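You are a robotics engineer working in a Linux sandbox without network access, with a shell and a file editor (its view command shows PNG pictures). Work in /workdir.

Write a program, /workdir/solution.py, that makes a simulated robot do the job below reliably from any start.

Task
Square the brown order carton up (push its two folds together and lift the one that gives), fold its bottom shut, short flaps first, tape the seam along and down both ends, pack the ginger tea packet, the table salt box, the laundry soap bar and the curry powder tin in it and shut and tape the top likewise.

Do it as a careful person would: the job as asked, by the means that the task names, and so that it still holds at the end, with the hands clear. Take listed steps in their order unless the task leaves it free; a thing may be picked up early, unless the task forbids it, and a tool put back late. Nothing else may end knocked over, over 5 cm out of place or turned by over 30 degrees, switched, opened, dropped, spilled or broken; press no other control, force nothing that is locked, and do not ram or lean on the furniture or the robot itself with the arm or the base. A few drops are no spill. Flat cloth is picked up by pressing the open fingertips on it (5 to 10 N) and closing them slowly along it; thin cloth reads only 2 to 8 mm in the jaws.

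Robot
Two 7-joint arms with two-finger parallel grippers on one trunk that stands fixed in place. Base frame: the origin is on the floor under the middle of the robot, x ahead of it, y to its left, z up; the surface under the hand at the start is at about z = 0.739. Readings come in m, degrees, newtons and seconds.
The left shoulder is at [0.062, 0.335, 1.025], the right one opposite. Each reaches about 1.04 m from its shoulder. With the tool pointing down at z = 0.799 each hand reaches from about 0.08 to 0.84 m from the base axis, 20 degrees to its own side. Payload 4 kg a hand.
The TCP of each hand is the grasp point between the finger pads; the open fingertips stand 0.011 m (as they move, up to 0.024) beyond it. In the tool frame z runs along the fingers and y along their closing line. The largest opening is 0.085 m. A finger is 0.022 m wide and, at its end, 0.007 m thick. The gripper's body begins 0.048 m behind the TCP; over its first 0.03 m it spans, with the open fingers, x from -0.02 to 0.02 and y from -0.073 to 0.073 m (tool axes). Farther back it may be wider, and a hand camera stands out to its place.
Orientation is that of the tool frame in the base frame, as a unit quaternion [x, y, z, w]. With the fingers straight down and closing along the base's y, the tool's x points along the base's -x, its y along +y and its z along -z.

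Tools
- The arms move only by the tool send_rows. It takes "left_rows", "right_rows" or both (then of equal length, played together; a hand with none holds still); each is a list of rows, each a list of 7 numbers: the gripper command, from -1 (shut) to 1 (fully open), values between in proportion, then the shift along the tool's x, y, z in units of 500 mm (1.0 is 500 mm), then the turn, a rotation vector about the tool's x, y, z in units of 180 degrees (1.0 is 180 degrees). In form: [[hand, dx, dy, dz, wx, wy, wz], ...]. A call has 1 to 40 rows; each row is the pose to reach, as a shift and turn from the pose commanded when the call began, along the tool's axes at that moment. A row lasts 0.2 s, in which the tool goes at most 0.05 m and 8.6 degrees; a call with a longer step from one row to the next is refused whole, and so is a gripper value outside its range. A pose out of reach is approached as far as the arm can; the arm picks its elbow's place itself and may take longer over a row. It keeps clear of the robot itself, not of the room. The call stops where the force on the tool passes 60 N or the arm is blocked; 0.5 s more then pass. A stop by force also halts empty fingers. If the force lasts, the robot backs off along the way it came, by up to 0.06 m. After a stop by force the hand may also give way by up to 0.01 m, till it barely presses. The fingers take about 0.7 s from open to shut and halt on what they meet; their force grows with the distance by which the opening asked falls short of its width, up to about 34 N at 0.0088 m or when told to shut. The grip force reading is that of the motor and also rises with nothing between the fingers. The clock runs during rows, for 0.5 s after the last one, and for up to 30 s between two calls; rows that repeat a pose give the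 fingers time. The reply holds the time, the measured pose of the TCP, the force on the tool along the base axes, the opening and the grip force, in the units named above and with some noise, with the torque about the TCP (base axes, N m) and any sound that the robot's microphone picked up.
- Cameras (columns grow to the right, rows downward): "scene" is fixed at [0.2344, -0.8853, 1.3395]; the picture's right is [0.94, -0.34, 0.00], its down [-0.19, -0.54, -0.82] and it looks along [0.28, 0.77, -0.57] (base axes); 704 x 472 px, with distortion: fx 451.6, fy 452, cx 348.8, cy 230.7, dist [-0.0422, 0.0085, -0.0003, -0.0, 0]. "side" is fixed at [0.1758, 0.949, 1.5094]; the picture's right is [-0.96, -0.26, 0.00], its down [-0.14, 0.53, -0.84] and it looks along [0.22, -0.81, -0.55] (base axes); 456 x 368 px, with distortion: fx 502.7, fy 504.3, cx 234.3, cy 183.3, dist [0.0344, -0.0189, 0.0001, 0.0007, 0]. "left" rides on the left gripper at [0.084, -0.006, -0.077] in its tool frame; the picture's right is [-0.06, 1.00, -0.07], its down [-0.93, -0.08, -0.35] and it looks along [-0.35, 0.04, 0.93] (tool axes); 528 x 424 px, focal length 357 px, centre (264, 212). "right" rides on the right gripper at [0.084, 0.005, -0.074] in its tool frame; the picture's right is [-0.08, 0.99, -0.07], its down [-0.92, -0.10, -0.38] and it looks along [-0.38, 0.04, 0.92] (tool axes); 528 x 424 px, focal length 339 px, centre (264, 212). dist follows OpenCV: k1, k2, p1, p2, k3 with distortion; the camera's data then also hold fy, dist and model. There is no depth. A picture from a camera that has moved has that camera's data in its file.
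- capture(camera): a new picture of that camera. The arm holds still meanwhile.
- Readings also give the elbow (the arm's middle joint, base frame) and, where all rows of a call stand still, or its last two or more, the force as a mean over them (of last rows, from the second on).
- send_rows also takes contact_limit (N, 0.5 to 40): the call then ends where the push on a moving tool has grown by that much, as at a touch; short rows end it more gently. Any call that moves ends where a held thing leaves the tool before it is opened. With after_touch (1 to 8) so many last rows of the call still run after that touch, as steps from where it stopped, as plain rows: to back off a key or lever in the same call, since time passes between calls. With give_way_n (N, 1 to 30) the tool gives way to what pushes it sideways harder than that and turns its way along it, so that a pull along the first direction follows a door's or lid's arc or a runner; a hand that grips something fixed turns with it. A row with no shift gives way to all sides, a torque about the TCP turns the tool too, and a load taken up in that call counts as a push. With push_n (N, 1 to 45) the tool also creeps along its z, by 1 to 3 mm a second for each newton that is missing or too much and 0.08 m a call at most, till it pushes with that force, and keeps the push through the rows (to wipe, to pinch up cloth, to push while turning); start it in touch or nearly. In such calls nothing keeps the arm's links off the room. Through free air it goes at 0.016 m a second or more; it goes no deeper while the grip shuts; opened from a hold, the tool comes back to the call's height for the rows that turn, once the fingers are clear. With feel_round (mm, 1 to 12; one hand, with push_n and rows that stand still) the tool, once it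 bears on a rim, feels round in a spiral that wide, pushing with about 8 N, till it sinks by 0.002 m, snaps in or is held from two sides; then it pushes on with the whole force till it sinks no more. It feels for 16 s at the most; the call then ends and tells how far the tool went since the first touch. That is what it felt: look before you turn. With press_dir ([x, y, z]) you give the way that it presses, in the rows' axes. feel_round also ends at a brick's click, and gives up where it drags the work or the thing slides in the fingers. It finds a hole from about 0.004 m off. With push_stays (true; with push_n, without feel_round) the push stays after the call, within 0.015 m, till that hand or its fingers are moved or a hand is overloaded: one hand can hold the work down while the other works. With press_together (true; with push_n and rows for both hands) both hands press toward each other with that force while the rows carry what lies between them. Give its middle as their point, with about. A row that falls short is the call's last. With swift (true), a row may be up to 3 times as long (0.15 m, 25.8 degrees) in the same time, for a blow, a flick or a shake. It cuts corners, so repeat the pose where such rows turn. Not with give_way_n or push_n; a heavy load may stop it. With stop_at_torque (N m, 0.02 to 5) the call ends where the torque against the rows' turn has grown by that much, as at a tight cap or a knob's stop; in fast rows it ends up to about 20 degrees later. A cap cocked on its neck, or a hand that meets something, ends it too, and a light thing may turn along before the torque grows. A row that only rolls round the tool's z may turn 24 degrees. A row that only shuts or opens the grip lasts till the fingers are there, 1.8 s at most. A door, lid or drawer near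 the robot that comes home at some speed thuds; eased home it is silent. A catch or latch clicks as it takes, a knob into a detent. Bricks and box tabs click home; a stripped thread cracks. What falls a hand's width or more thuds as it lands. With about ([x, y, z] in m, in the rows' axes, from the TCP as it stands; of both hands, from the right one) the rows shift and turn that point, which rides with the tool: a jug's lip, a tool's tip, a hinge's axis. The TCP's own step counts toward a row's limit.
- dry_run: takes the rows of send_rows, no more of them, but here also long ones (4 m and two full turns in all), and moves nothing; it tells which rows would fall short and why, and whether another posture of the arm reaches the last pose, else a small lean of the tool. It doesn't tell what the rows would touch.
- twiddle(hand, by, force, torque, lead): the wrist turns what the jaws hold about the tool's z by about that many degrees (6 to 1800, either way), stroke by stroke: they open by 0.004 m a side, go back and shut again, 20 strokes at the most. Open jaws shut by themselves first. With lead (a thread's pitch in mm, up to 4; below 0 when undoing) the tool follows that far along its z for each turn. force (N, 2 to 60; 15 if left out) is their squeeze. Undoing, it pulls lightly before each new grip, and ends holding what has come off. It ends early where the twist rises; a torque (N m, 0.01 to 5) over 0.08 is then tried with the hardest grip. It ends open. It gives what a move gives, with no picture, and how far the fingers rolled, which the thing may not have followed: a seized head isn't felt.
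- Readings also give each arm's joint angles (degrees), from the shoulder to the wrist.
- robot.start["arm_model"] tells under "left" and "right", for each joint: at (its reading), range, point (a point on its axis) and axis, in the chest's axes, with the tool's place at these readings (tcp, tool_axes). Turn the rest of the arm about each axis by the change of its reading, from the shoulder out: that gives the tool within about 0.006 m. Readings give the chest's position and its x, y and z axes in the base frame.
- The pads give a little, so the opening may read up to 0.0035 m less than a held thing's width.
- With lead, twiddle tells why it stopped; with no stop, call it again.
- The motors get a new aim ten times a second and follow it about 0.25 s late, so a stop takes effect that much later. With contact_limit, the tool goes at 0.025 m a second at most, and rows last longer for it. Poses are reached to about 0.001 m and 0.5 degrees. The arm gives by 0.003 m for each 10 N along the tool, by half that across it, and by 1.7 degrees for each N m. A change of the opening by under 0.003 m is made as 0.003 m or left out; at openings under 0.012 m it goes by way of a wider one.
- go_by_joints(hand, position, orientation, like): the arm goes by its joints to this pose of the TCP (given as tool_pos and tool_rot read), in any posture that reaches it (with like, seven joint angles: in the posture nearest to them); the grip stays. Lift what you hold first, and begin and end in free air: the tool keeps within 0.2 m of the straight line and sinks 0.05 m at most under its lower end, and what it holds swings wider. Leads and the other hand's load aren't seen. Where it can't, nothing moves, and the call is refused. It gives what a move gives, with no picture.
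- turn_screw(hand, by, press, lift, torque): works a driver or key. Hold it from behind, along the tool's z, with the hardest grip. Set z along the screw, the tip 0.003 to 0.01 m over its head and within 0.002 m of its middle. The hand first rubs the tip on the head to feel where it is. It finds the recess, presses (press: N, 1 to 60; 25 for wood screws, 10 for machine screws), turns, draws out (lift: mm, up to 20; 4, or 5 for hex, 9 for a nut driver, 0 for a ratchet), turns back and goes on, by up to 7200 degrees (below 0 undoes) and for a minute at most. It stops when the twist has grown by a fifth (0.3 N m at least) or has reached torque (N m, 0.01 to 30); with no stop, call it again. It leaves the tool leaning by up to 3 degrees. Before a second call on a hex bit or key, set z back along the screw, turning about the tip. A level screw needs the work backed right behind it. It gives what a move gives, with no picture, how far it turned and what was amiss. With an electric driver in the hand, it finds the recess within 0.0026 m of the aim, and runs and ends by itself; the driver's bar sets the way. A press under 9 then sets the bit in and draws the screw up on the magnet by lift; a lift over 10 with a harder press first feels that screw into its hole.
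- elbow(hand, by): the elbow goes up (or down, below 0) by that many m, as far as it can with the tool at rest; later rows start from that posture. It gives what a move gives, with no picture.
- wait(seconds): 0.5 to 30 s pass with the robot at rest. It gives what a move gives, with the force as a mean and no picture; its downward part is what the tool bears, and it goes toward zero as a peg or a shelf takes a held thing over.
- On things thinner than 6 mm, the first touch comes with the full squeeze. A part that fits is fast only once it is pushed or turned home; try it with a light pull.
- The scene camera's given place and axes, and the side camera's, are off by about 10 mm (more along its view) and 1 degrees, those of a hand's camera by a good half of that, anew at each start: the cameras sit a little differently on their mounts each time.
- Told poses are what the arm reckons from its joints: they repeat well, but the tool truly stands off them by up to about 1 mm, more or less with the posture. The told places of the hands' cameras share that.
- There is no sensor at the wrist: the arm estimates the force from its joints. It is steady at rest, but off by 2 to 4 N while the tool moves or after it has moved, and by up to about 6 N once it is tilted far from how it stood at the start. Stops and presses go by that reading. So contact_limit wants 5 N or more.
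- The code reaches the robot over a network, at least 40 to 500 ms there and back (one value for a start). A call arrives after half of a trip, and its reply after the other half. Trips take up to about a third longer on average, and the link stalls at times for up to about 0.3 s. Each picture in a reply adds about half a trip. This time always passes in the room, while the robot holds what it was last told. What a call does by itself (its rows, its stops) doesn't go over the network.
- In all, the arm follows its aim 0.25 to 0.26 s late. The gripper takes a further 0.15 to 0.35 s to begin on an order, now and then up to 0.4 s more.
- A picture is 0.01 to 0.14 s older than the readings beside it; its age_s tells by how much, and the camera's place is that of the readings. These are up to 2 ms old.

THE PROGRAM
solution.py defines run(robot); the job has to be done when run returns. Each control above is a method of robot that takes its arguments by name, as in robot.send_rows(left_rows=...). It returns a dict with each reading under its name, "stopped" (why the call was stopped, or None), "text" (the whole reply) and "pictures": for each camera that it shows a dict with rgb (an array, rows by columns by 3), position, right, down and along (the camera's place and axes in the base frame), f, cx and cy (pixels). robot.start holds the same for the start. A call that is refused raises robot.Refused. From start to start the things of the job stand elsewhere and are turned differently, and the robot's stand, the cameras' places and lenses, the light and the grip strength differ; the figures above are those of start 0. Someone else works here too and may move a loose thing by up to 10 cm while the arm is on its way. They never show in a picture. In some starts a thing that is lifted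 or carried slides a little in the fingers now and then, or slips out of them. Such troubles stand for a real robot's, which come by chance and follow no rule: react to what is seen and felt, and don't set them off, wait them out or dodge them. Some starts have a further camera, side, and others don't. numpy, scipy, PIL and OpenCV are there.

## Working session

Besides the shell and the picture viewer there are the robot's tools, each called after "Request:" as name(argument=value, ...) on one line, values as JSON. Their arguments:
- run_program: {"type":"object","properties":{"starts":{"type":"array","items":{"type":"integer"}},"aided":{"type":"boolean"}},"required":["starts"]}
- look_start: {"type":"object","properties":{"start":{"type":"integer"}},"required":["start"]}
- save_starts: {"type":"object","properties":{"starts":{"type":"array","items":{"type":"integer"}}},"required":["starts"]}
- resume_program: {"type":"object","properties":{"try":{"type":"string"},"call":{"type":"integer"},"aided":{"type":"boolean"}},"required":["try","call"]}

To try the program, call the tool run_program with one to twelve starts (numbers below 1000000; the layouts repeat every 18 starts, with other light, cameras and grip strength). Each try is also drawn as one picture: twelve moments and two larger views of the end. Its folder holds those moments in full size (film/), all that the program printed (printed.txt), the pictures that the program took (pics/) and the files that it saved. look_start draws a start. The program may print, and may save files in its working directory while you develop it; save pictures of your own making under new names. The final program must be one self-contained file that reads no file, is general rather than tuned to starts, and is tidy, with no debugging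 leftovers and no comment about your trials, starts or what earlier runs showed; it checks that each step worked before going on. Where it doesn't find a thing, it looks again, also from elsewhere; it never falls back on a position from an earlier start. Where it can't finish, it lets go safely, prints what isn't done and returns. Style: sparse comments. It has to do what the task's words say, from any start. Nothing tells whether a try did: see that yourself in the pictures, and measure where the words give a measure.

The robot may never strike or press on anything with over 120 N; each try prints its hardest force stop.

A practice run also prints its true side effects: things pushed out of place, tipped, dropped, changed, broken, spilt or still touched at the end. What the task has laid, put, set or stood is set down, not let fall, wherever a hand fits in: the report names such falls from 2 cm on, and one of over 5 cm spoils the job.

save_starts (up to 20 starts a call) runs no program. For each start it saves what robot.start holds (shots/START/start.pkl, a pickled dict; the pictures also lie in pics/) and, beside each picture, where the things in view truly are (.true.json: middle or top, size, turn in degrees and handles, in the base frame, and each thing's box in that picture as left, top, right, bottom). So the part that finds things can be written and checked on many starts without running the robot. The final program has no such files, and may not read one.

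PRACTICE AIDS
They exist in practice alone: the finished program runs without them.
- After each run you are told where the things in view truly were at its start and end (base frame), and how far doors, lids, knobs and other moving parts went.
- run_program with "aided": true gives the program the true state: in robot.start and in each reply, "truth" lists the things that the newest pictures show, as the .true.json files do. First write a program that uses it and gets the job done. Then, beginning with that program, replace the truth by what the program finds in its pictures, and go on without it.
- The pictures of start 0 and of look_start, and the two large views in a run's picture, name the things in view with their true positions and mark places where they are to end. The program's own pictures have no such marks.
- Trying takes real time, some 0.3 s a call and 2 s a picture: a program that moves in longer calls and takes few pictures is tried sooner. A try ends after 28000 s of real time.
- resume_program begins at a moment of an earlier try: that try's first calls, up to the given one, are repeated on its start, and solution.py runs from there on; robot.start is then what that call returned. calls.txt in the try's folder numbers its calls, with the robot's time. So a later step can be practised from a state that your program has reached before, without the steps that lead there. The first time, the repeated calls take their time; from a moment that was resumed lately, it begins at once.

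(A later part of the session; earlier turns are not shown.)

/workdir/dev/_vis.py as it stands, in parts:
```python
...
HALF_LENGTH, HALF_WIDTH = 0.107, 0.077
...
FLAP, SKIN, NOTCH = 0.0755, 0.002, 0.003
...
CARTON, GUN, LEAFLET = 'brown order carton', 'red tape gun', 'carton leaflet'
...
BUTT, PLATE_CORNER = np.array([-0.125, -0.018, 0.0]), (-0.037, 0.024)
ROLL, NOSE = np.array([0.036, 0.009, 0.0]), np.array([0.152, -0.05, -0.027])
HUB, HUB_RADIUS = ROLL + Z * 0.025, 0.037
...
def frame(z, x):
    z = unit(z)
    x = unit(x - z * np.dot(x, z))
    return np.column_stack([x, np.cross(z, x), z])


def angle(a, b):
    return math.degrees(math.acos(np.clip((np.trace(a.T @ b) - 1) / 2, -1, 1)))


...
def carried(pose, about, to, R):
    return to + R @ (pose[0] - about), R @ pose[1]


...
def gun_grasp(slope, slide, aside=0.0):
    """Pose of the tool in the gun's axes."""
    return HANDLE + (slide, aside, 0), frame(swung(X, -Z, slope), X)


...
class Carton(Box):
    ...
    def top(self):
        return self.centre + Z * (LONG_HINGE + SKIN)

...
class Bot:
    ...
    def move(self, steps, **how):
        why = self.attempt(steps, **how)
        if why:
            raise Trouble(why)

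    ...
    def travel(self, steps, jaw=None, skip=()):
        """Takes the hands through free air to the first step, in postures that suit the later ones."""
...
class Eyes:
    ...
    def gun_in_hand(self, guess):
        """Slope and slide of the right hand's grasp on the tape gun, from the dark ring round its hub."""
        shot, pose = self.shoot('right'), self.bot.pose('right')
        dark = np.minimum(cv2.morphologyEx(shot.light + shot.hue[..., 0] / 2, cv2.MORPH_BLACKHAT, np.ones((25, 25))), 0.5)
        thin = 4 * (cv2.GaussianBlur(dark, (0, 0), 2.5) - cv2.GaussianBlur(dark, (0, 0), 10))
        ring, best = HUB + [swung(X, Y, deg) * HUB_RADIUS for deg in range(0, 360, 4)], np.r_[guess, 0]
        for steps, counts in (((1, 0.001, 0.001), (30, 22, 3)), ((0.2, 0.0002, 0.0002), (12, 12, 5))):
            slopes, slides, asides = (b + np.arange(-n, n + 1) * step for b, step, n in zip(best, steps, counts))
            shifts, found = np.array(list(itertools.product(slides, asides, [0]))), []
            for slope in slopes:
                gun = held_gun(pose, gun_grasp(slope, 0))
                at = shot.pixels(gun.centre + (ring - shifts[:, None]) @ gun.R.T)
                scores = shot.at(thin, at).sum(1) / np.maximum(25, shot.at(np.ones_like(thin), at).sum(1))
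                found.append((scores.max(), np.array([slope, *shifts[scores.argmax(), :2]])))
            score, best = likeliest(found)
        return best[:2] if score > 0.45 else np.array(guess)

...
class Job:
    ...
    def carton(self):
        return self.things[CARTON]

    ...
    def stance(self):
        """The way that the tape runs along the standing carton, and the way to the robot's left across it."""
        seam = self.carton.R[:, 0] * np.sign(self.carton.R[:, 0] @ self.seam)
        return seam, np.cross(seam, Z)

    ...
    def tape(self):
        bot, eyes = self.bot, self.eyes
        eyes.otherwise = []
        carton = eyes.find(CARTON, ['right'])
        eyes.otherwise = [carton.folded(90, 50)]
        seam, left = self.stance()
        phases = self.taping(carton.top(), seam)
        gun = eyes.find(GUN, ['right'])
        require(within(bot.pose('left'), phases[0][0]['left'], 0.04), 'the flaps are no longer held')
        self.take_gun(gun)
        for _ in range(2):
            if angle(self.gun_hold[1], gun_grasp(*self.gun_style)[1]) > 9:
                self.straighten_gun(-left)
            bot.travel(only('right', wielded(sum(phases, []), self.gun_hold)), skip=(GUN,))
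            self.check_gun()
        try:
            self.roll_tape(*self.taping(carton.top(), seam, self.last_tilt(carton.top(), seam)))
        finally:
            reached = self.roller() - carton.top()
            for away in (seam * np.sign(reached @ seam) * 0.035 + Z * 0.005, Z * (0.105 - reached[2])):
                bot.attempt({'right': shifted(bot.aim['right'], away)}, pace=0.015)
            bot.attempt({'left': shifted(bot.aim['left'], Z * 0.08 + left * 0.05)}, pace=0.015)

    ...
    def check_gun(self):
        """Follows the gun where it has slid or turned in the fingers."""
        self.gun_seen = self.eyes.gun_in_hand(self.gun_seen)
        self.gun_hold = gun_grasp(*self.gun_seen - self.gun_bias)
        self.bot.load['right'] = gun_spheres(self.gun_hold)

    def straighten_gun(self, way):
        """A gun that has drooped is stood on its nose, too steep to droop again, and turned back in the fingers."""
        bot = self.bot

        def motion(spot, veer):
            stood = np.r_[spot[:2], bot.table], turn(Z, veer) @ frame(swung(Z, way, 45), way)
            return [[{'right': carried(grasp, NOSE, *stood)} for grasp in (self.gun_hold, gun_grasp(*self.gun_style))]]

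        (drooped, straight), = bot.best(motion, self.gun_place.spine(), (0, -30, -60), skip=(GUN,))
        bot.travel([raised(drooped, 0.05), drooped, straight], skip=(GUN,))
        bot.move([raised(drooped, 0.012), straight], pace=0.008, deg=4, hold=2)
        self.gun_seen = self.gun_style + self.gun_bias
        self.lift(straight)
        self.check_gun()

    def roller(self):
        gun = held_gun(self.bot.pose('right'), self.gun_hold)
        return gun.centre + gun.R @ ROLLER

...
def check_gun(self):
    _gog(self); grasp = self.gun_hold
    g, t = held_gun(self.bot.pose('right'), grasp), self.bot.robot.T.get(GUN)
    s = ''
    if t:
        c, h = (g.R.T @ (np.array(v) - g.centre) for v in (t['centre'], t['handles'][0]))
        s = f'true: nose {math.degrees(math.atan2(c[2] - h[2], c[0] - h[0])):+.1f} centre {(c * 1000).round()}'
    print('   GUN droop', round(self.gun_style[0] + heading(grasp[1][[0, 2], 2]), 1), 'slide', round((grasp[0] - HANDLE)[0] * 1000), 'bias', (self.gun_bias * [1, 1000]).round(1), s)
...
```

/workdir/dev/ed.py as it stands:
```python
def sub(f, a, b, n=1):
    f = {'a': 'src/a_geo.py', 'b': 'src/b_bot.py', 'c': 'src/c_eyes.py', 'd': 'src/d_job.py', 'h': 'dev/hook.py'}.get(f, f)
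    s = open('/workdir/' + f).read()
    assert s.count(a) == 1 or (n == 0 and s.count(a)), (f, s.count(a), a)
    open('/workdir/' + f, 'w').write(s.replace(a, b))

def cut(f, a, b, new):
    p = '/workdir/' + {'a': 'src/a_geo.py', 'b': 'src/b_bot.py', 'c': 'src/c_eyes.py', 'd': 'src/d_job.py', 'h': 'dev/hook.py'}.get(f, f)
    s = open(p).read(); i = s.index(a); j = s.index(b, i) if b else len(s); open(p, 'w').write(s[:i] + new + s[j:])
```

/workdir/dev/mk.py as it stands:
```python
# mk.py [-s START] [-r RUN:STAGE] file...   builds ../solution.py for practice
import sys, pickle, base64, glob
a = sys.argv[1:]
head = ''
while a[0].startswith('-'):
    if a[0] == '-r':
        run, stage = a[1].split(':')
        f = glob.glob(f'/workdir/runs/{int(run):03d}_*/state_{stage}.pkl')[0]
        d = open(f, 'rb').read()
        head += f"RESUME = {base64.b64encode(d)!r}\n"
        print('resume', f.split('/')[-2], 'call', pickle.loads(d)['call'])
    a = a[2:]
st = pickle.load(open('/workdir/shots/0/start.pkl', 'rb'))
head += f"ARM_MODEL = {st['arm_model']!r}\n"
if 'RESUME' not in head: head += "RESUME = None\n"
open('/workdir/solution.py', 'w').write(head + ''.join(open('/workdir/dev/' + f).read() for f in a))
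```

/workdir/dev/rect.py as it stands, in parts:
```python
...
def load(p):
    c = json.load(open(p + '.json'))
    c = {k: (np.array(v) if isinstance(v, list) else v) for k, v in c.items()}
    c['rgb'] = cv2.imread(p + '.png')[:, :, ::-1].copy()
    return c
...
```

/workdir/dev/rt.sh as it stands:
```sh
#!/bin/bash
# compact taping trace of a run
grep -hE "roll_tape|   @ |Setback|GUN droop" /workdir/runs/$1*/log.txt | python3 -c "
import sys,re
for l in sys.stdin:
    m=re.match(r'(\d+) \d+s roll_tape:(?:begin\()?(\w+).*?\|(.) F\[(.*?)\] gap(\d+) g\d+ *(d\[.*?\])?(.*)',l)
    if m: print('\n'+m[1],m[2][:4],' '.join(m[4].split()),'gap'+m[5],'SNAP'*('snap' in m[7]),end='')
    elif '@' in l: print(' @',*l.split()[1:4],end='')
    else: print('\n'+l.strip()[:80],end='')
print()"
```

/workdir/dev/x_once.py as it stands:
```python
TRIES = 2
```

```bash
cd /workdir && cat > /tmp/e5.py <<'EOF'
exec(open('/workdir/dev/ed.py').read())
cut('d', '''    def straighten_gun(self, way):''', '''    def roller(self):''', '''    def straighten_gun(self):
        """A gun that has drooped is hung nose down, where it droops no more, and turned back against the carton."""
        seam, left = self.stance()
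        wall = self.carton.top() - seam * 0.03 - left * (HALF_WIDTH + SKIN) - Z * 0.04

        def hung(grasp, apart):
            return {'right': carried(grasp, NOSE, wall - left * apart, frame(-left, -Z))}

        near, straight = hung(self.gun_hold, 0.06), gun_grasp(*self.gun_style)
        steps = [hung(self.gun_hold, 0.008), hung(straight, -0.004), hung(straight, 0.05)]
        self.bot.travel([near] + steps, skip=(GUN,))
        self.bot.move(steps, pace=0.01, deg=3)
        self.check_gun()

''')
sub('d', '''            if angle(self.gun_hold[1], gun_grasp(*self.gun_style)[1]) > 9:
                self.straighten_gun(-left)
''', '''            if (self.gun_style + self.gun_bias - self.gun_seen)[0] > 9:
                self.straighten_gun()
''')
sub('a', '''np.array([0.152, -0.05, -0.027])''', '''np.array([0.152, -0.05, -0.029])''')
sub('c', '''(30, 22, 3)''', '''(36, 22, 3)''')
EOF
python3 /tmp/e5.py; ./mk.py -r 78_3012:6 -l 6 -w scene,straighten_gun dev/x_once.py
```

```text
resume /workdir/runs/078_start3012/state_6_163.pkl
```

Request:
resume_program(try="078_start3012", call=163, aided=true)

```text
start 3012: the program ran to its end; ended at 652 s after 90 calls; force stops 0; side effects: none; picture: runs/080_start3012/film.png
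truly, at the start (base frame, m): brown order carton middle [0.42, -0.046, 0.745], turned -95.0 degrees; ginger tea packet middle [0.264, 0.173, 0.761], turned 92.0 degrees; brown order carton inside top [0.375, -0.042, 0.822], turned -95.0 degrees; table salt box middle [0.597, 0.105, 0.763], turned -129.0 degrees; laundry soap bar middle [0.379, 0.14, 0.76], turned -148.0 degrees; curry powder tin middle [0.613, 0.211, 0.764], turned 2.0 degrees; brown order carton back top flap middle [0.495, -0.203, 0.754], turned to 0.0 degrees (shut 90.0, open 0.0); brown order carton back wall middle [0.407, -0.196, 0.754], turned to 178.0 degrees (shut 90.0, open 0.0); brown order carton front top flap middle [0.508, -0.054, 0.745], turned to 0.0 degrees (shut 90.0, open 0.0); brown order carton back bottom flap middle [0.318, -0.188, 0.754], turned to 0.0 degrees (shut 90.0, open 0.0); brown order carton left top flap middle [0.507, -0.024, 0.751], turned to 0.0 degrees (shut 90.0, open 0.0); brown order carton left wall middle [0.422, -0.016, 0.751], turned to 2.0 degrees (shut 90.0, open 0.0); brown order carton front bottom flap middle [0.331, -0.039, 0.745], turned to 0.0 degrees (shut 90.0, open 0.0); brown order carton left bottom flap middle [0.338, -0.009, 0.751], turned to 0.0 degrees (shut 90.0, open 0.0); carton leaflet middle [0.779, -0.025, 0.876], turned -87.0 degrees; red tape gun middle [0.477, -0.49, 0.772], turned -15.0 degrees
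truly, at the end (base frame, m): brown order carton middle [0.482, -0.061, 0.87], turned -165.0 degrees; ginger tea packet middle [0.264, 0.173, 0.761], turned 92.0 degrees; brown order carton inside top [0.501, -0.135, 0.914], turned -165.0 degrees; table salt box middle [0.491, 0.27, 0.763], turned -135.0 degrees; laundry soap bar middle [0.351, 0.301, 0.76], turned -135.0 degrees; curry powder tin middle [0.613, 0.211, 0.764], turned 2.0 degrees; brown order carton front bottom flap middle [0.492, -0.098, 0.92], turned to 90.3 degrees (shut 90.0, open 0.0); brown order carton back bottom flap middle [0.506, -0.174, 0.92], turned to 90.2 degrees (shut 90.0, open 0.0); brown order carton right bottom flap middle [0.433, -0.154, 0.916], turned to 90.0 degrees (shut 90.0, open 0.0); brown order carton left bottom flap middle [0.565, -0.117, 0.916], turned to 90.0 degrees (shut 90.0, open 0.0); brown order carton back wall middle [0.516, -0.211, 0.87], turned to 92.1 degrees (shut 90.0, open 0.0); brown order carton right wall middle [0.395, -0.163, 0.87], turned to 87.9 degrees (shut 90.0, open 0.0); brown order carton left wall middle [0.602, -0.109, 0.87], turned to 87.9 degrees (shut 90.0, open 0.0); red tape gun middle [0.482, -0.493, 0.772], turned -15.0 degrees; brown order carton back top flap middle [0.515, -0.21, 0.781], turned to 0.5 degrees (shut 90.0, open 0.0); brown order carton front top flap middle [0.482, -0.062, 0.781], turned to 1.8 degrees (shut 90.0, open 0.0)
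truly, parts that move: brown order carton back top flap turns from 90 (shut) to 0 (open) degrees: 0 at the start, 0 to 4.8 on the way, 0.5 at the end; brown order carton back wall turns from 90 (shut) to 0 (open) degrees: 178 at the start, 90 to 178 on the way, 92.1 at the end; brown order carton front top flap turns from 90 (shut) to 0 (open) degrees: 0 at the start, -2.3 to 2 on the way, 1.8 at the end; brown order carton back bottom flap turns from 90 (shut) to 0 (open) degrees: 0 at the start, 0 to 90.3 on the way, 90.2 at the end; brown order carton left top flap turns from 90 (shut) to 0 (open) degrees: 0 at the start, 0 to 0 on the way, -0 at the end; brown order carton left wall turns from 90 (shut) to 0 (open) degrees: 2 at the start, 2 to 90 on the way, 87.9 at the end; brown order carton front bottom flap turns from 90 (shut) to 0 (open) degrees: 0 at the start, 0 to 90.5 on the way, 90.3 at the end; brown order carton left bottom flap turns from 90 (shut) to 0 (open) degrees: 0 at the start, 0 to 94.7 on the way, 90 at the end
reached 7 end setbacks 0
```

```bash
cd /workdir && dev/rt.sh 080 | grep -vE " (lay|over|bot) "; grep -E "straighten|!! way|shot" runs/080*/log.txt | sed -E 's/(:[a-z_.]{0,12})[^|]*\|/\1 |/' | cut -c1-130 | head -12
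```

```text
GUN droop 22.6 slide -8 bias [ 0.6 -3.6] true: nose -0.1 centre [ 3. -1.  2.]
GUN droop 2.6 slide -3 bias [ 0.6 -3.6] true: nose +4.0 centre [ 2. -1. -1.]
GUN droop 7.6 slide -5 bias [ 0.6 -3.6] true: nose +4.6 centre [4. 0. 1.]
GUN droop 7.4 slide -5 bias [ 0.6 -3.6] true: nose +4.2 centre [4. 0. 0.]
202 near 0 -1 -1 gap22 
203 near 4 -1 -1 gap22  @ -7 3 -
204 near 4 0 0 gap22  @ -4 4 -
205 near 6 0 -1 gap22  @ -2 5 R
206 near 4 -2 -2 gap22  @ -1 4 R
207 near 5 -1 0 gap23  @ 2 5 R
GUN droop 10.6 slide -6 bias [ 0.6 -3.6] true: nose +3.4 centre [ 4. -0.  0.]
GUN droop 10.0 slide -6 bias [ 0.6 -3.6] true: nose +2.8 centre [ 4. -2. -0.]
228 corn 1 0 1 gap22 
229 corn -4 -2 0 gap22  @ -3 4 R
230 corn -5 -3 0 gap23  @ 0 4 R
231 corn -5 -2 0 gap23  @ 2 5 R
232 go -5 -2 0 gap23 
233 go -3 -1 -2 gap23 
234 go -2 -1 -1 gap23 
235 go -1 -1 -2 gap23 
236 go -1 -1 1 gap23 
237 go -3 -3 -1 gap23 SNAP
194 514s straighten_gun:travel |r F[-1 -2  0] gap22 g22 q[-28  58 -14  49 -51 112 -64]  
195 519s straighten_gun:self.bot.mov |r F[1 0 0] gap22 g22  
196 shot rbf:90 fbf:90 bbf:89 rw:88 lbf:90 [0.484, -0.07, 0.87] y-167.0 t90
   !! way tape 824 rS261q6=105@6/20
253 shot fbf:90 bbf:90 rbf:90 lbf:90 rw:88 [0.482, -0.061, 0.87] y-165.0 t90
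```

```bash
cd /workdir && cat > /tmp/e6.py <<'EOF'
exec(open('/workdir/dev/ed.py').read())
sub('d', '''        self.bot.move(steps, pace=0.01, deg=3)
        self.check_gun()
''', '''        self.bot.move(steps, pace=0.01, deg=3)
        self.check_gun()
        self.gun_bias[0] -= np.clip(self.droop(), 0, 5)     # a creep toward the fingertips looks like a slight droop
''')
sub('d', '''(self.gun_style + self.gun_bias - self.gun_seen)[0] > 9''', '''self.droop() > 9''')
sub('d', '''    def straighten_gun(self):''', '''    def droop(self):
        return (self.gun_style + self.gun_bias - self.gun_seen)[0]

    def straighten_gun(self):''')
EOF
python3 /tmp/e6.py
python3 - <<'EOF'
import pickle,glob
for f in sorted(glob.glob('/workdir/runs/080*/shot_*.pkl'))[:14]:
    h,T,p=pickle.load(open(f,'rb')); t=T.get('brown order carton back wall')
    if t: print(f[-7:-4],t['centre'],end='; ')
EOF
echo; dev/rt.sh 080 | grep -E " (lay|over|bot) "; ./mk.py
```

```text
184 [0.515, -0.221, 0.869]; 186 [0.515, -0.221, 0.869]; 188 [0.515, -0.221, 0.869]; 191 [0.515, -0.221, 0.869]; 193 [0.515, -0.221, 0.869]; 197 [0.515, -0.221, 0.869]; 199 [0.515, -0.221, 0.869]; 201 [0.515, -0.221, 0.869]; 210 [0.515, -0.221, 0.869]; 215 [0.515, -0.221, 0.869]; 251 [0.516, -0.211, 0.87]; 252 [0.516, -0.211, 0.87]; 
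208 over 2 -1 -1 gap22 
209 over 1 -1 16 gap22  @ -1 8 -
211 over 1 -2 0 gap22 
212 over 1 -1 15 gap22 
213 over 0 -3 12 gap24  @ 0 6 R
214 over 0 0 14 gap22  @ 0 8 -
216 over 1 -2 -1 gap22 
217 over 1 -2 16 gap22 
218 over 3 -1 16 gap22  @ 1 9 RR
219 bot -6 3 17 gap0 
220 lay 2 1 12 gap22  @ -1 7 R
221 lay 3 -1 10 gap22  @ -1 6 RR
222 lay 2 0 11 gap22  @ 0 5 R
223 lay 2 0 9 gap22  @ 1 5 R
224 lay 2 0 8 gap23  @ 2 5 R
225 lay 2 -1 6 gap23  @ 4 5 RR
226 lay 2 -2 8 gap23  @ 5 4 R
227 lay 2 0 7 gap24  @ 8 4 R
```

Request:
run_program(starts=[3007,246,204,3012], aided=true)

```text
start 3007: the program ran to its end; ended at 1451 s after 611 calls; force stops 0; side effects: none; picture: runs/081_start3007/film.png
truly, at the start (base frame, m): brown order carton middle [0.392, -0.12, 0.741], turned -107.0 degrees; ginger tea packet middle [0.412, 0.117, 0.757], turned 32.0 degrees; brown order carton inside top [0.35, -0.107, 0.818], turned -107.0 degrees; table salt box middle [0.573, 0.209, 0.759], turned 16.0 degrees; laundry soap bar middle [0.558, 0.103, 0.756], turned -152.0 degrees; curry powder tin middle [0.43, 0.287, 0.76], turned 84.0 degrees; brown order carton back top flap middle [0.434, -0.289, 0.75], turned to 0.0 degrees (shut 90.0, open 0.0); brown order carton front top flap middle [0.477, -0.145, 0.741], turned to 0.0 degrees (shut 90.0, open 0.0); brown order carton left top flap middle [0.482, -0.115, 0.747], turned to 0.0 degrees (shut 90.0, open 0.0); brown order carton right top flap middle [0.421, -0.316, 0.743], turned to -0.0 degrees (shut 90.0, open 0.0); brown order carton back wall middle [0.349, -0.263, 0.75], turned to 178.0 degrees (shut 90.0, open 0.0); carton leaflet middle [0.731, -0.244, 0.872], turned -85.0 degrees; brown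 order carton left wall middle [0.401, -0.091, 0.747], turned to 2.0 degrees (shut 90.0, open 0.0); brown order carton right wall middle [0.34, -0.292, 0.743], turned to 2.0 degrees (shut 90.0, open 0.0); brown order carton back bottom flap middle [0.264, -0.237, 0.75], turned to 0.0 degrees (shut 90.0, open 0.0); brown order carton front bottom flap middle [0.307, -0.094, 0.741], turned to 0.0 degrees (shut 90.0, open 0.0)
truly, at the end (base frame, m): brown order carton middle [0.409, -0.07, 0.791], turned 24.0 degrees; ginger tea packet middle [0.407, -0.155, 0.764], turned -66.0 degrees; brown order carton inside top [0.441, -0.14, 0.747], turned 24.0 degrees; table salt box middle [0.406, -0.154, 0.802], turned -66.0 degrees; laundry soap bar middle [0.476, -0.124, 0.763], turned 114.0 degrees; curry powder tin middle [0.477, -0.127, 0.801], turned -2.0 degrees; brown order carton back top flap middle [0.457, -0.175, 0.842], turned to 90.2 degrees (shut 90.0, open 0.0); brown order carton right top flap middle [0.504, -0.111, 0.838], turned to 90.0 degrees (shut 90.0, open 0.0); brown order carton front top flap middle [0.425, -0.105, 0.842], turned to 90.3 degrees (shut 90.0, open 0.0); brown order carton left top flap middle [0.378, -0.168, 0.838], turned to 90.0 degrees (shut 90.0, open 0.0); brown order carton back wall middle [0.473, -0.209, 0.791], turned to 90.3 degrees (shut 90.0, open 0.0); brown order carton right wall middle [0.538, -0.096, 0.791], turned to 89.7 degrees (shut 90.0, open 0.0); brown order carton left wall middle [0.344, -0.184, 0.791], turned to 89.7 degrees (shut 90.0, open 0.0); brown order carton back bottom flap middle [0.457, -0.175, 0.741], turned to 90.0 degrees (shut 90.0, open 0.0); brown order carton left bottom flap middle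 [0.378, -0.168, 0.745], turned to 89.7 degrees (shut 90.0, open 0.0); brown order carton front bottom flap middle [0.425, -0.105, 0.741], turned to 90.0 degrees (shut 90.0, open 0.0)
truly, parts that move: brown order carton back top flap turns from 90 (shut) to 0 (open) degrees: 0 at the start, -80.2 to 90.3 on the way, 90.2 at the end; brown order carton front top flap turns from 90 (shut) to 0 (open) degrees: 0 at the start, -79 to 90.6 on the way, 90.3 at the end; brown order carton left top flap turns from 90 (shut) to 0 (open) degrees: 0 at the start, -1.5 to 94.8 on the way, 90 at the end; brown order carton right top flap turns from 90 (shut) to 0 (open) degrees: -0 at the start, -1.5 to 94.6 on the way, 90 at the end; brown order carton back wall turns from 90 (shut) to 0 (open) degrees: 178 at the start, 45 to 178 on the way, 90.3 at the end; brown order carton left wall turns from 90 (shut) to 0 (open) degrees: 2 at the start, 2 to 135 on the way, 89.7 at the end; brown order carton right wall turns from 90 (shut) to 0 (open) degrees: 2 at the start, 2 to 135 on the way, 89.7 at the end; brown order carton back bottom flap turns from 90 (shut) to 0 (open) degrees: 0 at the start, 0 to 90.3 on the way, 90 at the end
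reached 14 end setbacks 1

start 246: the program ran to its end; ended at 1365 s after 549 calls; force stops 0; side effects: none; picture: runs/081_start246/film.png
truly, at the start (base frame, m): brown order carton middle [0.43, -0.141, 0.733], turned -69.0 degrees; ginger tea packet middle [0.566, 0.252, 0.749], turned -18.0 degrees; brown order carton inside top [0.389, -0.157, 0.81], turned -69.0 degrees; table salt box middle [0.403, 0.092, 0.751], turned 91.0 degrees; laundry soap bar middle [0.556, 0.138, 0.748], turned -176.0 degrees; curry powder tin middle [0.449, 0.232, 0.752], turned -64.0 degrees; brown order carton back top flap middle [0.567, -0.248, 0.742], turned to 0.0 degrees (shut 90.0, open 0.0); brown order carton back wall middle [0.484, -0.281, 0.742], turned to 178.0 degrees (shut 90.0, open 0.0); brown order carton front top flap middle [0.513, -0.109, 0.733], turned to 0.0 degrees (shut 90.0, open 0.0); brown order carton left top flap middle [0.498, -0.082, 0.74], turned to 0.0 degrees (shut 90.0, open 0.0); brown order carton right top flap middle [0.575, -0.278, 0.736], turned to -0.0 degrees (shut 90.0, open 0.0); brown order carton left wall middle [0.419, -0.113, 0.74], turned to 2.0 degrees (shut 90.0, open 0.0); brown order carton right wall middle [0.495, -0.309, 0.736], turned to 2.0 degrees (shut 90.0, open 0.0); brown order carton back bottom flap middle [0.402, -0.313, 0.742], turned to 0.0 degrees (shut 90.0, open 0.0); brown order carton front bottom flap middle [0.347, -0.173, 0.733], turned to 0.0 degrees (shut 90.0, open 0.0); brown order carton left bottom flap middle [0.34, -0.144, 0.74], turned to 0.0 degrees (shut 90.0, open 0.0)
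truly, at the end (base frame, m): brown order carton middle [0.476, 0.005, 0.784], turned 19.0 degrees; ginger tea packet middle [0.466, -0.081, 0.756], turned -71.0 degrees; brown order carton inside top [0.501, -0.067, 0.739], turned 19.0 degrees; table salt box middle [0.467, -0.08, 0.794], turned 109.0 degrees; laundry soap bar middle [0.538, -0.056, 0.755], turned 109.0 degrees; curry powder tin middle [0.539, -0.055, 0.793], turned 0.0 degrees; brown order carton back top flap middle [0.514, -0.104, 0.834], turned to 90.2 degrees (shut 90.0, open 0.0); brown order carton left top flap middle [0.436, -0.09, 0.831], turned to 90.0 degrees (shut 90.0, open 0.0); brown order carton front top flap middle [0.489, -0.031, 0.834], turned to 90.3 degrees (shut 90.0, open 0.0); brown order carton right top flap middle [0.566, -0.045, 0.831], turned to 90.0 degrees (shut 90.0, open 0.0); brown order carton back wall middle [0.527, -0.14, 0.784], turned to 90.2 degrees (shut 90.0, open 0.0); brown order carton left wall middle [0.4, -0.103, 0.784], turned to 89.8 degrees (shut 90.0, open 0.0); brown order carton right wall middle [0.602, -0.033, 0.784], turned to 89.8 degrees (shut 90.0, open 0.0); brown order carton left bottom flap middle [0.436, -0.09, 0.737], turned to 89.7 degrees (shut 90.0, open 0.0); brown order carton back bottom flap middle [0.514, -0.104, 0.733], turned to 90.0 degrees (shut 90.0, open 0.0); brown order carton front bottom flap middle [0.489, -0.031, 0.733], turned to 90.0 degrees (shut 90.0, open 0.0)
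truly, parts that move: brown order carton back top flap turns from 90 (shut) to 0 (open) degrees: 0 at the start, -78.9 to 90.3 on the way, 90.2 at the end; brown order carton back wall turns from 90 (shut) to 0 (open) degrees: 178 at the start, 47 to 178 on the way, 90.2 at the end; brown order carton front top flap turns from 90 (shut) to 0 (open) degrees: 0 at the start, -79.1 to 90.7 on the way, 90.3 at the end; brown order carton left top flap turns from 90 (shut) to 0 (open) degrees: 0 at the start, -0.9 to 96.4 on the way, 90 at the end; brown order carton right top flap turns from 90 (shut) to 0 (open) degrees: -0 at the start, -1.6 to 95.4 on the way, 90 at the end; brown order carton left wall turns from 90 (shut) to 0 (open) degrees: 2 at the start, 2 to 133 on the way, 89.8 at the end; brown order carton right wall turns from 90 (shut) to 0 (open) degrees: 2 at the start, 2 to 133 on the way, 89.8 at the end; brown order carton back bottom flap turns from 90 (shut) to 0 (open) degrees: 0 at the start, 0 to 90.3 on the way, 90 at the end
reached 14 end setbacks 0

start 204: the program ran to its end; ended at 1243 s after 503 calls; force stops 0; side effects: none; picture: runs/081_start204/film.png
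truly, at the start (base frame, m): brown order carton middle [0.42, -0.046, 0.745], turned -95.0 degrees; ginger tea packet middle [0.264, 0.173, 0.761], turned 92.0 degrees; brown order carton inside top [0.375, -0.042, 0.822], turned -95.0 degrees; table salt box middle [0.597, 0.105, 0.763], turned -129.0 degrees; laundry soap bar middle [0.379, 0.14, 0.76], turned -148.0 degrees; curry powder tin middle [0.613, 0.211, 0.764], turned 2.0 degrees; brown order carton back top flap middle [0.495, -0.203, 0.754], turned to 0.0 degrees (shut 90.0, open 0.0); brown order carton front top flap middle [0.508, -0.054, 0.745], turned to 0.0 degrees (shut 90.0, open 0.0); brown order carton back wall middle [0.407, -0.196, 0.754], turned to 178.0 degrees (shut 90.0, open 0.0); brown order carton left top flap middle [0.507, -0.024, 0.751], turned to 0.0 degrees (shut 90.0, open 0.0); brown order carton left wall middle [0.422, -0.016, 0.751], turned to 2.0 degrees (shut 90.0, open 0.0); brown order carton back bottom flap middle [0.318, -0.188, 0.754], turned to 0.0 degrees (shut 90.0, open 0.0); carton leaflet middle [0.779, -0.025, 0.876], turned -87.0 degrees; brown order carton front bottom flap middle [0.331, -0.039, 0.745], turned to 0.0 degrees (shut 90.0, open 0.0); brown order carton left bottom flap middle [0.338, -0.009, 0.751], turned to 0.0 degrees (shut 90.0, open 0.0); red tape gun middle [0.477, -0.49, 0.772], turned -15.0 degrees
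truly, at the end (base frame, m): brown order carton middle [0.48, -0.064, 0.795], turned 13.0 degrees; ginger tea packet middle [0.463, -0.148, 0.768], turned 103.0 degrees; brown order carton inside top [0.497, -0.139, 0.751], turned 13.0 degrees; table salt box middle [0.461, -0.148, 0.806], turned 103.0 degrees; laundry soap bar middle [0.535, -0.132, 0.767], turned 103.0 degrees; brown order carton front top flap middle [0.488, -0.101, 0.846], turned to 90.3 degrees (shut 90.0, open 0.0); brown order carton back top flap middle [0.508, -0.176, 0.846], turned to 90.2 degrees (shut 90.0, open 0.0); brown order carton left top flap middle [0.431, -0.154, 0.842], turned to 90.0 degrees (shut 90.0, open 0.0); brown order carton right top flap middle [0.565, -0.124, 0.842], turned to 90.0 degrees (shut 90.0, open 0.0); brown order carton back wall middle [0.516, -0.213, 0.795], turned to 90.9 degrees (shut 90.0, open 0.0); brown order carton left wall middle [0.394, -0.163, 0.795], turned to 89.1 degrees (shut 90.0, open 0.0); brown order carton right wall middle [0.602, -0.115, 0.795], turned to 89.1 degrees (shut 90.0, open 0.0); red tape gun middle [0.482, -0.491, 0.772], turned -15.0 degrees; brown order carton left bottom flap middle [0.431, -0.154, 0.749], turned to 89.7 degrees (shut 90.0, open 0.0); brown order carton back bottom flap middle [0.508, -0.176, 0.745], turned to 90.0 degrees (shut 90.0, open 0.0); brown order carton front bottom flap middle [0.488, -0.101, 0.745], turned to 90.0 degrees (shut 90.0, open 0.0)
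truly, parts that move: brown order carton back top flap turns from 90 (shut) to 0 (open) degrees: 0 at the start, -79.7 to 90.3 on the way, 90.2 at the end; brown order carton front top flap turns from 90 (shut) to 0 (open) degrees: 0 at the start, -78.6 to 90.6 on the way, 90.3 at the end; brown order carton back wall turns from 90 (shut) to 0 (open) degrees: 178 at the start, 47.5 to 178 on the way, 90.9 at the end; brown order carton left top flap turns from 90 (shut) to 0 (open) degrees: 0 at the start, -1.9 to 97.2 on the way, 90 at the end; brown order carton left wall turns from 90 (shut) to 0 (open) degrees: 2 at the start, 2 to 132.5 on the way, 89.1 at the end; brown order carton back bottom flap turns from 90 (shut) to 0 (open) degrees: 0 at the start, 0 to 90.3 on the way, 90 at the end; brown order carton front bottom flap turns from 90 (shut) to 0 (open) degrees: 0 at the start, 0 to 90.5 on the way, 90 at the end; brown order carton left bottom flap turns from 90 (shut) to 0 (open) degrees: 0 at the start, 0 to 94.1 on the way, 89.7 at the end
reached 14 end setbacks 0

start 3012: the program ran to its end; ended at 2145 s after 869 calls; force stops 0; side effects: none; picture: runs/081_start3012/film.png
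truly, at the start (base frame, m): brown order carton middle [0.42, -0.046, 0.745], turned -95.0 degrees; ginger tea packet middle [0.264, 0.173, 0.761], turned 92.0 degrees; brown order carton inside top [0.375, -0.042, 0.822], turned -95.0 degrees; table salt box middle [0.597, 0.105, 0.763], turned -129.0 degrees; laundry soap bar middle [0.379, 0.14, 0.76], turned -148.0 degrees; curry powder tin middle [0.613, 0.211, 0.764], turned 2.0 degrees; brown order carton back top flap middle [0.495, -0.203, 0.754], turned to 0.0 degrees (shut 90.0, open 0.0); brown order carton back wall middle [0.407, -0.196, 0.754], turned to 178.0 degrees (shut 90.0, open 0.0); brown order carton front top flap middle [0.508, -0.054, 0.745], turned to 0.0 degrees (shut 90.0, open 0.0); brown order carton back bottom flap middle [0.318, -0.188, 0.754], turned to 0.0 degrees (shut 90.0, open 0.0); brown order carton left top flap middle [0.507, -0.024, 0.751], turned to 0.0 degrees (shut 90.0, open 0.0); brown order carton left wall middle [0.422, -0.016, 0.751], turned to 2.0 degrees (shut 90.0, open 0.0); brown order carton front bottom flap middle [0.331, -0.039, 0.745], turned to 0.0 degrees (shut 90.0, open 0.0); brown order carton left bottom flap middle [0.338, -0.009, 0.751], turned to 0.0 degrees (shut 90.0, open 0.0); carton leaflet middle [0.779, -0.025, 0.876], turned -87.0 degrees; red tape gun middle [0.477, -0.49, 0.772], turned -15.0 degrees
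truly, at the end (base frame, m): brown order carton middle [0.397, -0.153, 0.796], turned -45.0 degrees; ginger tea packet middle [0.316, -0.181, 0.768], turned 45.0 degrees; table salt box middle [0.314, -0.18, 0.806], turned 45.0 degrees; laundry soap bar middle [0.371, -0.234, 0.767], turned 45.0 degrees; curry powder tin middle [0.371, -0.236, 0.805], turned -72.0 degrees; brown order carton front top flap middle [0.376, -0.174, 0.87], turned to 51.6 degrees (shut 90.0, open 0.0); brown order carton back top flap middle [0.31, -0.242, 0.871], turned to 48.9 degrees (shut 90.0, open 0.0); brown order carton left top flap middle [0.295, -0.158, 0.844], turned to 87.6 degrees (shut 90.0, open 0.0); brown order carton right top flap middle [0.391, -0.256, 0.844], turned to 87.4 degrees (shut 90.0, open 0.0); brown order carton back wall middle [0.289, -0.262, 0.796], turned to 90.7 degrees (shut 90.0, open 0.0); brown order carton left wall middle [0.268, -0.132, 0.796], turned to 89.3 degrees (shut 90.0, open 0.0); brown order carton right wall middle [0.418, -0.283, 0.796], turned to 89.3 degrees (shut 90.0, open 0.0); brown order carton front bottom flap middle [0.37, -0.18, 0.745], turned to 90.0 degrees (shut 90.0, open 0.0); brown order carton left bottom flap middle [0.295, -0.158, 0.749], turned to 89.7 degrees (shut 90.0, open 0.0); brown order carton right bottom flap middle [0.391, -0.256, 0.749], turned to 89.7 degrees (shut 90.0, open 0.0); brown order carton back bottom flap middle [0.316, -0.235, 0.745], turned to 90.0 degrees (shut 90.0, open 0.0)
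truly, parts that move: brown order carton back top flap turns from 90 (shut) to 0 (open) degrees: 0 at the start, -79.1 to 90.3 on the way, 48.9 at the end; brown order carton back wall turns from 90 (shut) to 0 (open) degrees: 178 at the start, 47.8 to 178 on the way, 90.7 at the end; brown order carton front top flap turns from 90 (shut) to 0 (open) degrees: 0 at the start, -79.5 to 90.6 on the way, 51.6 at the end; brown order carton back bottom flap turns from 90 (shut) to 0 (open) degrees: 0 at the start, 0 to 90.3 on the way, 90 at the end; brown order carton left top flap turns from 90 (shut) to 0 (open) degrees: 0 at the start, -2.9 to 97.1 on the way, 87.6 at the end; brown order carton left wall turns from 90 (shut) to 0 (open) degrees: 2 at the start, 2 to 132.2 on the way, 89.3 at the end; brown order carton front bottom flap turns from 90 (shut) to 0 (open) degrees: 0 at the start, 0 to 90.5 on the way, 90 at the end; brown order carton left bottom flap turns from 90 (shut) to 0 (open) degrees: 0 at the start, -0.2 to 93.6 on the way, 89.7 at the end
reached 12 shut and tape the top setbacks 21
```

```bash
cd /workdir; awk '/===== 12/{p=1} p' runs/081_start3012/log.txt | sed -E 's/(:[a-z_.]{0,12})[^|]*\|/\1 |/' | cut -c1-150 > /tmp/l.txt; grep -n Setback /tmp/l.txt | head -6; n=$(grep -n Setback /tmp/l.txt | head -1 | cut -d: -f1); head -$((n+10)) /tmp/l.txt | tail -34
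```

```text
41:Setback: the right hand lost what it held
68:Setback: the right hand cannot get there: it found no way there; nothing moved
84:Setback: the right hand cannot get there: it found no way there; nothing moved
102:Setback: the right hand cannot get there: it found no way there; nothing moved
119:Setback: the right hand cannot get there: it found no way there; nothing moved
137:Setback: the right hand cannot get there: it found no way there; nothing moved
435 1155s fold_long_flaps:travel |l F[-1  2  0] gap0 g18 q[  8  25  -3 112 -62  51 -67]  
436 1157s fold_long_flaps:bot.move |l F[-3  1  0] gap0 g18  
437 1164s fold_long_flaps:bot.move |l F[-6  4 22] gap0 g12 d[ 1 -3 15]  
438 1168s fold_long_flaps:bot.move |r F[1 1 1] gap85 g0  
   best fold_long_flaps motion [(112, ('right', 45, 0, 1))] 
439 1170s fold_long_flaps:travel |r F[ 1 -1  3] gap0 g18 q[ -6  48  32  72 -52 104 -35]  
440 1172s fold_long_flaps:bot.move |r F[2 0 3] gap0 g18  
441 1179s fold_long_flaps:bot.move |r F[-6  0 34] gap0 g12 d[-1  4 14]  
442 1184s fold_long_flaps:bot.move |l F[-6  7 22] gap0 g12 d[ 1 -1 15]  
443 1186s fold_long_flaps:bot.move |r F[ 0 -2  2] gap0 g18  
444 1192s tape:travel |r F[1 0 2] gap85 g0 q[ 10  16   7  73 -20  89  78]  
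   find 445 s68 f87 brown orde err [-2.   0.4 -1.8] dy-0.2 corner 88.9 folds [90. 90. 90. 90.] | ltf:90 ftf:90 btf:89 rtf:90 lbf:90 fbf:90 bbf:90 rbf:
446 1196s tape:travel |r F[-1  2  2] gap85 g0 q[-23  26  24  76 -26  91 116]  
447 1198s tape:travel |r F[0 0 2] gap85 g0 q[-24  26  24  76 -26  91 117]  
   find 448 s77 s46 f98 f61 red tape g at [ 0.481 -0.491  0.772] y-15 moved [-0.  0.] 0
449 1203s seize:travel |r F[2 0 1] gap50 g0 q[  5  33  43 108 -29  50  37]  
450 1205s seize:travel |r F[1 2 0] gap50 g0 q[ -7  29  24 108 -16  46  25]  
   confirm 451 red tape g f72/2
452 1210s seize:bot.move |r F[1 0 4] gap50 g0 d[ 0 -2  0]  
453 1212s seize:bot.grip |r F[0 1 3] gap22 g22 d[ 0 -2  1]  
455 1216s lift:self.bot.mov |r F[ 2  1 -5] gap22 g22 d[ 0 -2  1]  
   GUN droop 17.6 slide -6 bias [-1.4 -0.6] true: nose -0.5 centre [ 1. -1.  0.]
457 1221s straighten_gun:travel |r F[ 1 -2  5] gap0 g17 q[-25  63  -5  52 -53 111 -54] stopped in row 14 (right hand): the held thing left the tool; t
Setback: the right hand lost what it held
458 1223s withdraw:bot.attempt |l F[-3  3 -1] gap0 g17 d[ 0  0 -3]  
459 1229s withdraw:travel |l F[0 1 0] gap85 g0 q[22 17 12 56 -8 85  9]  
460 1230s withdraw:travel |l F[-2  1  0] gap85 g0 q[23 17 12 56 -7 85  8]  
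461 1232s withdraw:travel |r F[0 0 3] gap85 g0 q[-24  36  -8  57 -27 108 -33]  
462 1235s withdraw:travel |r F[1 2 1] gap85 g0 q[-18  18  -7  49   1  99  -4]  
463 1236s withdraw:travel |r F[0 2 1] gap85 g0 q[-20  24  -6  41   0 102  -2]  
464 1238s achieve:travel |l F[-1  4  2] gap85 g0 q[ 10  22   2  65 -29  85  57]  
465 1241s achieve:travel |l F[-4  2 -1] gap85 g0 q[ -1  27 -12  87 -50  70 107]  
466 1245s achieve:travel |r F[0 0 3] gap85 g0 q[-46  11 -15 104 -40  80 111]  
   find 468 s84 s87 f71 f93 brown orde err [-1.7  0.1 -1.8] dy0.1 corner 89.6 folds [90. 90. 87. 50.] | ftf:52 btf:51 ltf:88 rtf:88 rw:89 fbf:90 lbf:9
```

```bash
cd /workdir && sed -n 52,68p /tmp/l.txt; grep -E "Setback" /tmp/l.txt | uniq -c; python3 - <<'EOF'
import pickle,glob
last=None
for f in sorted(glob.glob('/workdir/runs/081_start3012/shot_*.pkl')):
    n=int(f[-7:-4])
    if n<450: continue
    h,T,p=pickle.load(open(f,'rb'))
    for k in ('red tape gun','brown order carton'):
        t=T.get(k)
        if t:
            s=(k[:5],[round(v,2) for v in t['centre']],t['yaw'],t.get('tilt'))
            last=last or {}
            if last.get(k)!=s: print(n,s)
            last[k]=s
EOF
```

```text
469 1250s return_gun:travel |r F[0 1 2] gap85 g0 q[-45  26 -11  75 -12  87 104]  
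470 1251s return_gun:travel |r F[-1  0  0] gap85 g0 q[-45  26 -11  75 -12  87 105]  
472 1256s return_gun:travel |r F[0 0 1] gap85 g0 q[-15  23   5  42  -6 101   1]  
473 1259s return_gun:travel |l F[-3  3  0] gap85 g0 q[ -3  11  -5  68 -26  98  83]  
475 1263s return_gun:travel |l F[-1  0  2] gap85 g0 q[18 17  4 56 -4 85  6]  
476 1266s return_gun:travel |r F[1 2 0] gap85 g0 q[ 33  10  23  66  13  97 -72]  
477 1267s return_gun:travel |r F[2 1 1] gap85 g0 q[ 34  10  23  66  13  97 -72]  
479 1272s return_gun:travel |r F[1 2 0] gap85 g0 q[-14  23   6  42  -5 101   1]  
480 1273s return_gun:travel |r F[2 2 0] gap85 g0 q[-14  23   6  42  -5 101   1]  
481 1274s return_gun:travel |l F[-2  2 -1] gap85 g0 q[12 25  6 49 -6 80  7]  
483 1280s return_gun:travel |r F[1 3 2] gap85 g0 q[ 15  27  -2  72  11  65 -42]  
   find 484 s-11 s-1 s31 s51 s17 s15 s56 s54 s18 s28 s53 s50 s36 s50 s7 s60 f89 red tape g err [-0.1 -1.3  1.5] dy0.9 moved [207. 264.] 179
   best drag_gun motion [(56396, (1, -20, -18))] rS3660q6=111@0/2,r10-order-16@1/2,r8-leaflet-4@0/2
   !! way seize 16792 rS9607q6=122@6/10,r12-order-5@8/10
485 1284s seize:travel |r F[3 0 1] gap45 g0 q[ 13  68 -14  11   3 117 -73]  
486 1285s seize:travel |r F[1 1 2] gap45 g0 q[ 13  67 -14  12   2 118 -73]  
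Setback: the right hand cannot get there: it found no way there; nothing moved
      1 Setback: the right hand lost what it held
      5 Setback: the right hand cannot get there: it found no way there; nothing moved
      1 Setback: trying again did not help
      5 Setback: the right hand cannot get there: it found no way there; nothing moved
      1 Setback: trying again did not help
      5 Setback: the right hand cannot get there: it found no way there; nothing moved
      1 Setback: trying again did not help
      1 Setback: stopped in row 4 (right hand): the force on the tool changed by as much as was asked; the commanded pose now lies on the row's line, as far a
      1 Setback: trying again did not help
451 ('red t', [0.48, -0.49, 0.77], -15.0, 0)
451 ('brown', [0.48, -0.07, 0.8], 14.0, 90)
456 ('red t', [0.49, -0.49, 0.83], -15.0, 18)
467 ('brown', [0.48, -0.07, 0.8], 15.0, 90)
484 ('red t', [0.69, -0.23, 0.77], -56.0, 176)
630 ('brown', [0.48, -0.07, 0.8], 14.0, 90)
667 ('brown', [0.47, -0.07, 0.8], 14.0, 90)
680 ('brown', [0.47, -0.07, 0.8], 13.0, 90)
707 ('brown', [0.47, -0.08, 0.8], 12.0, 90)
732 ('brown', [0.46, -0.08, 0.8], 11.0, 90)
746 ('red t', [0.6, -0.34, 0.77], -55.0, 176)
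746 ('brown', [0.4, -0.15, 0.8], -45.0, 90)
767 ('red t', [0.51, -0.46, 0.77], -54.0, 176)
780 ('red t', [0.48, -0.49, 0.77], -53.0, 176)
794 ('red t', [0.48, -0.49, 0.77], -52.0, 176)
807 ('red t', [0.48, -0.48, 0.77], -52.0, 176)
809 ('red t', [0.49, -0.48, 0.77], -52.0, 176)
821 ('red t', [0.48, -0.49, 0.77], -51.0, 176)
834 ('red t', [0.48, -0.49, 0.77], -50.0, 176)
```

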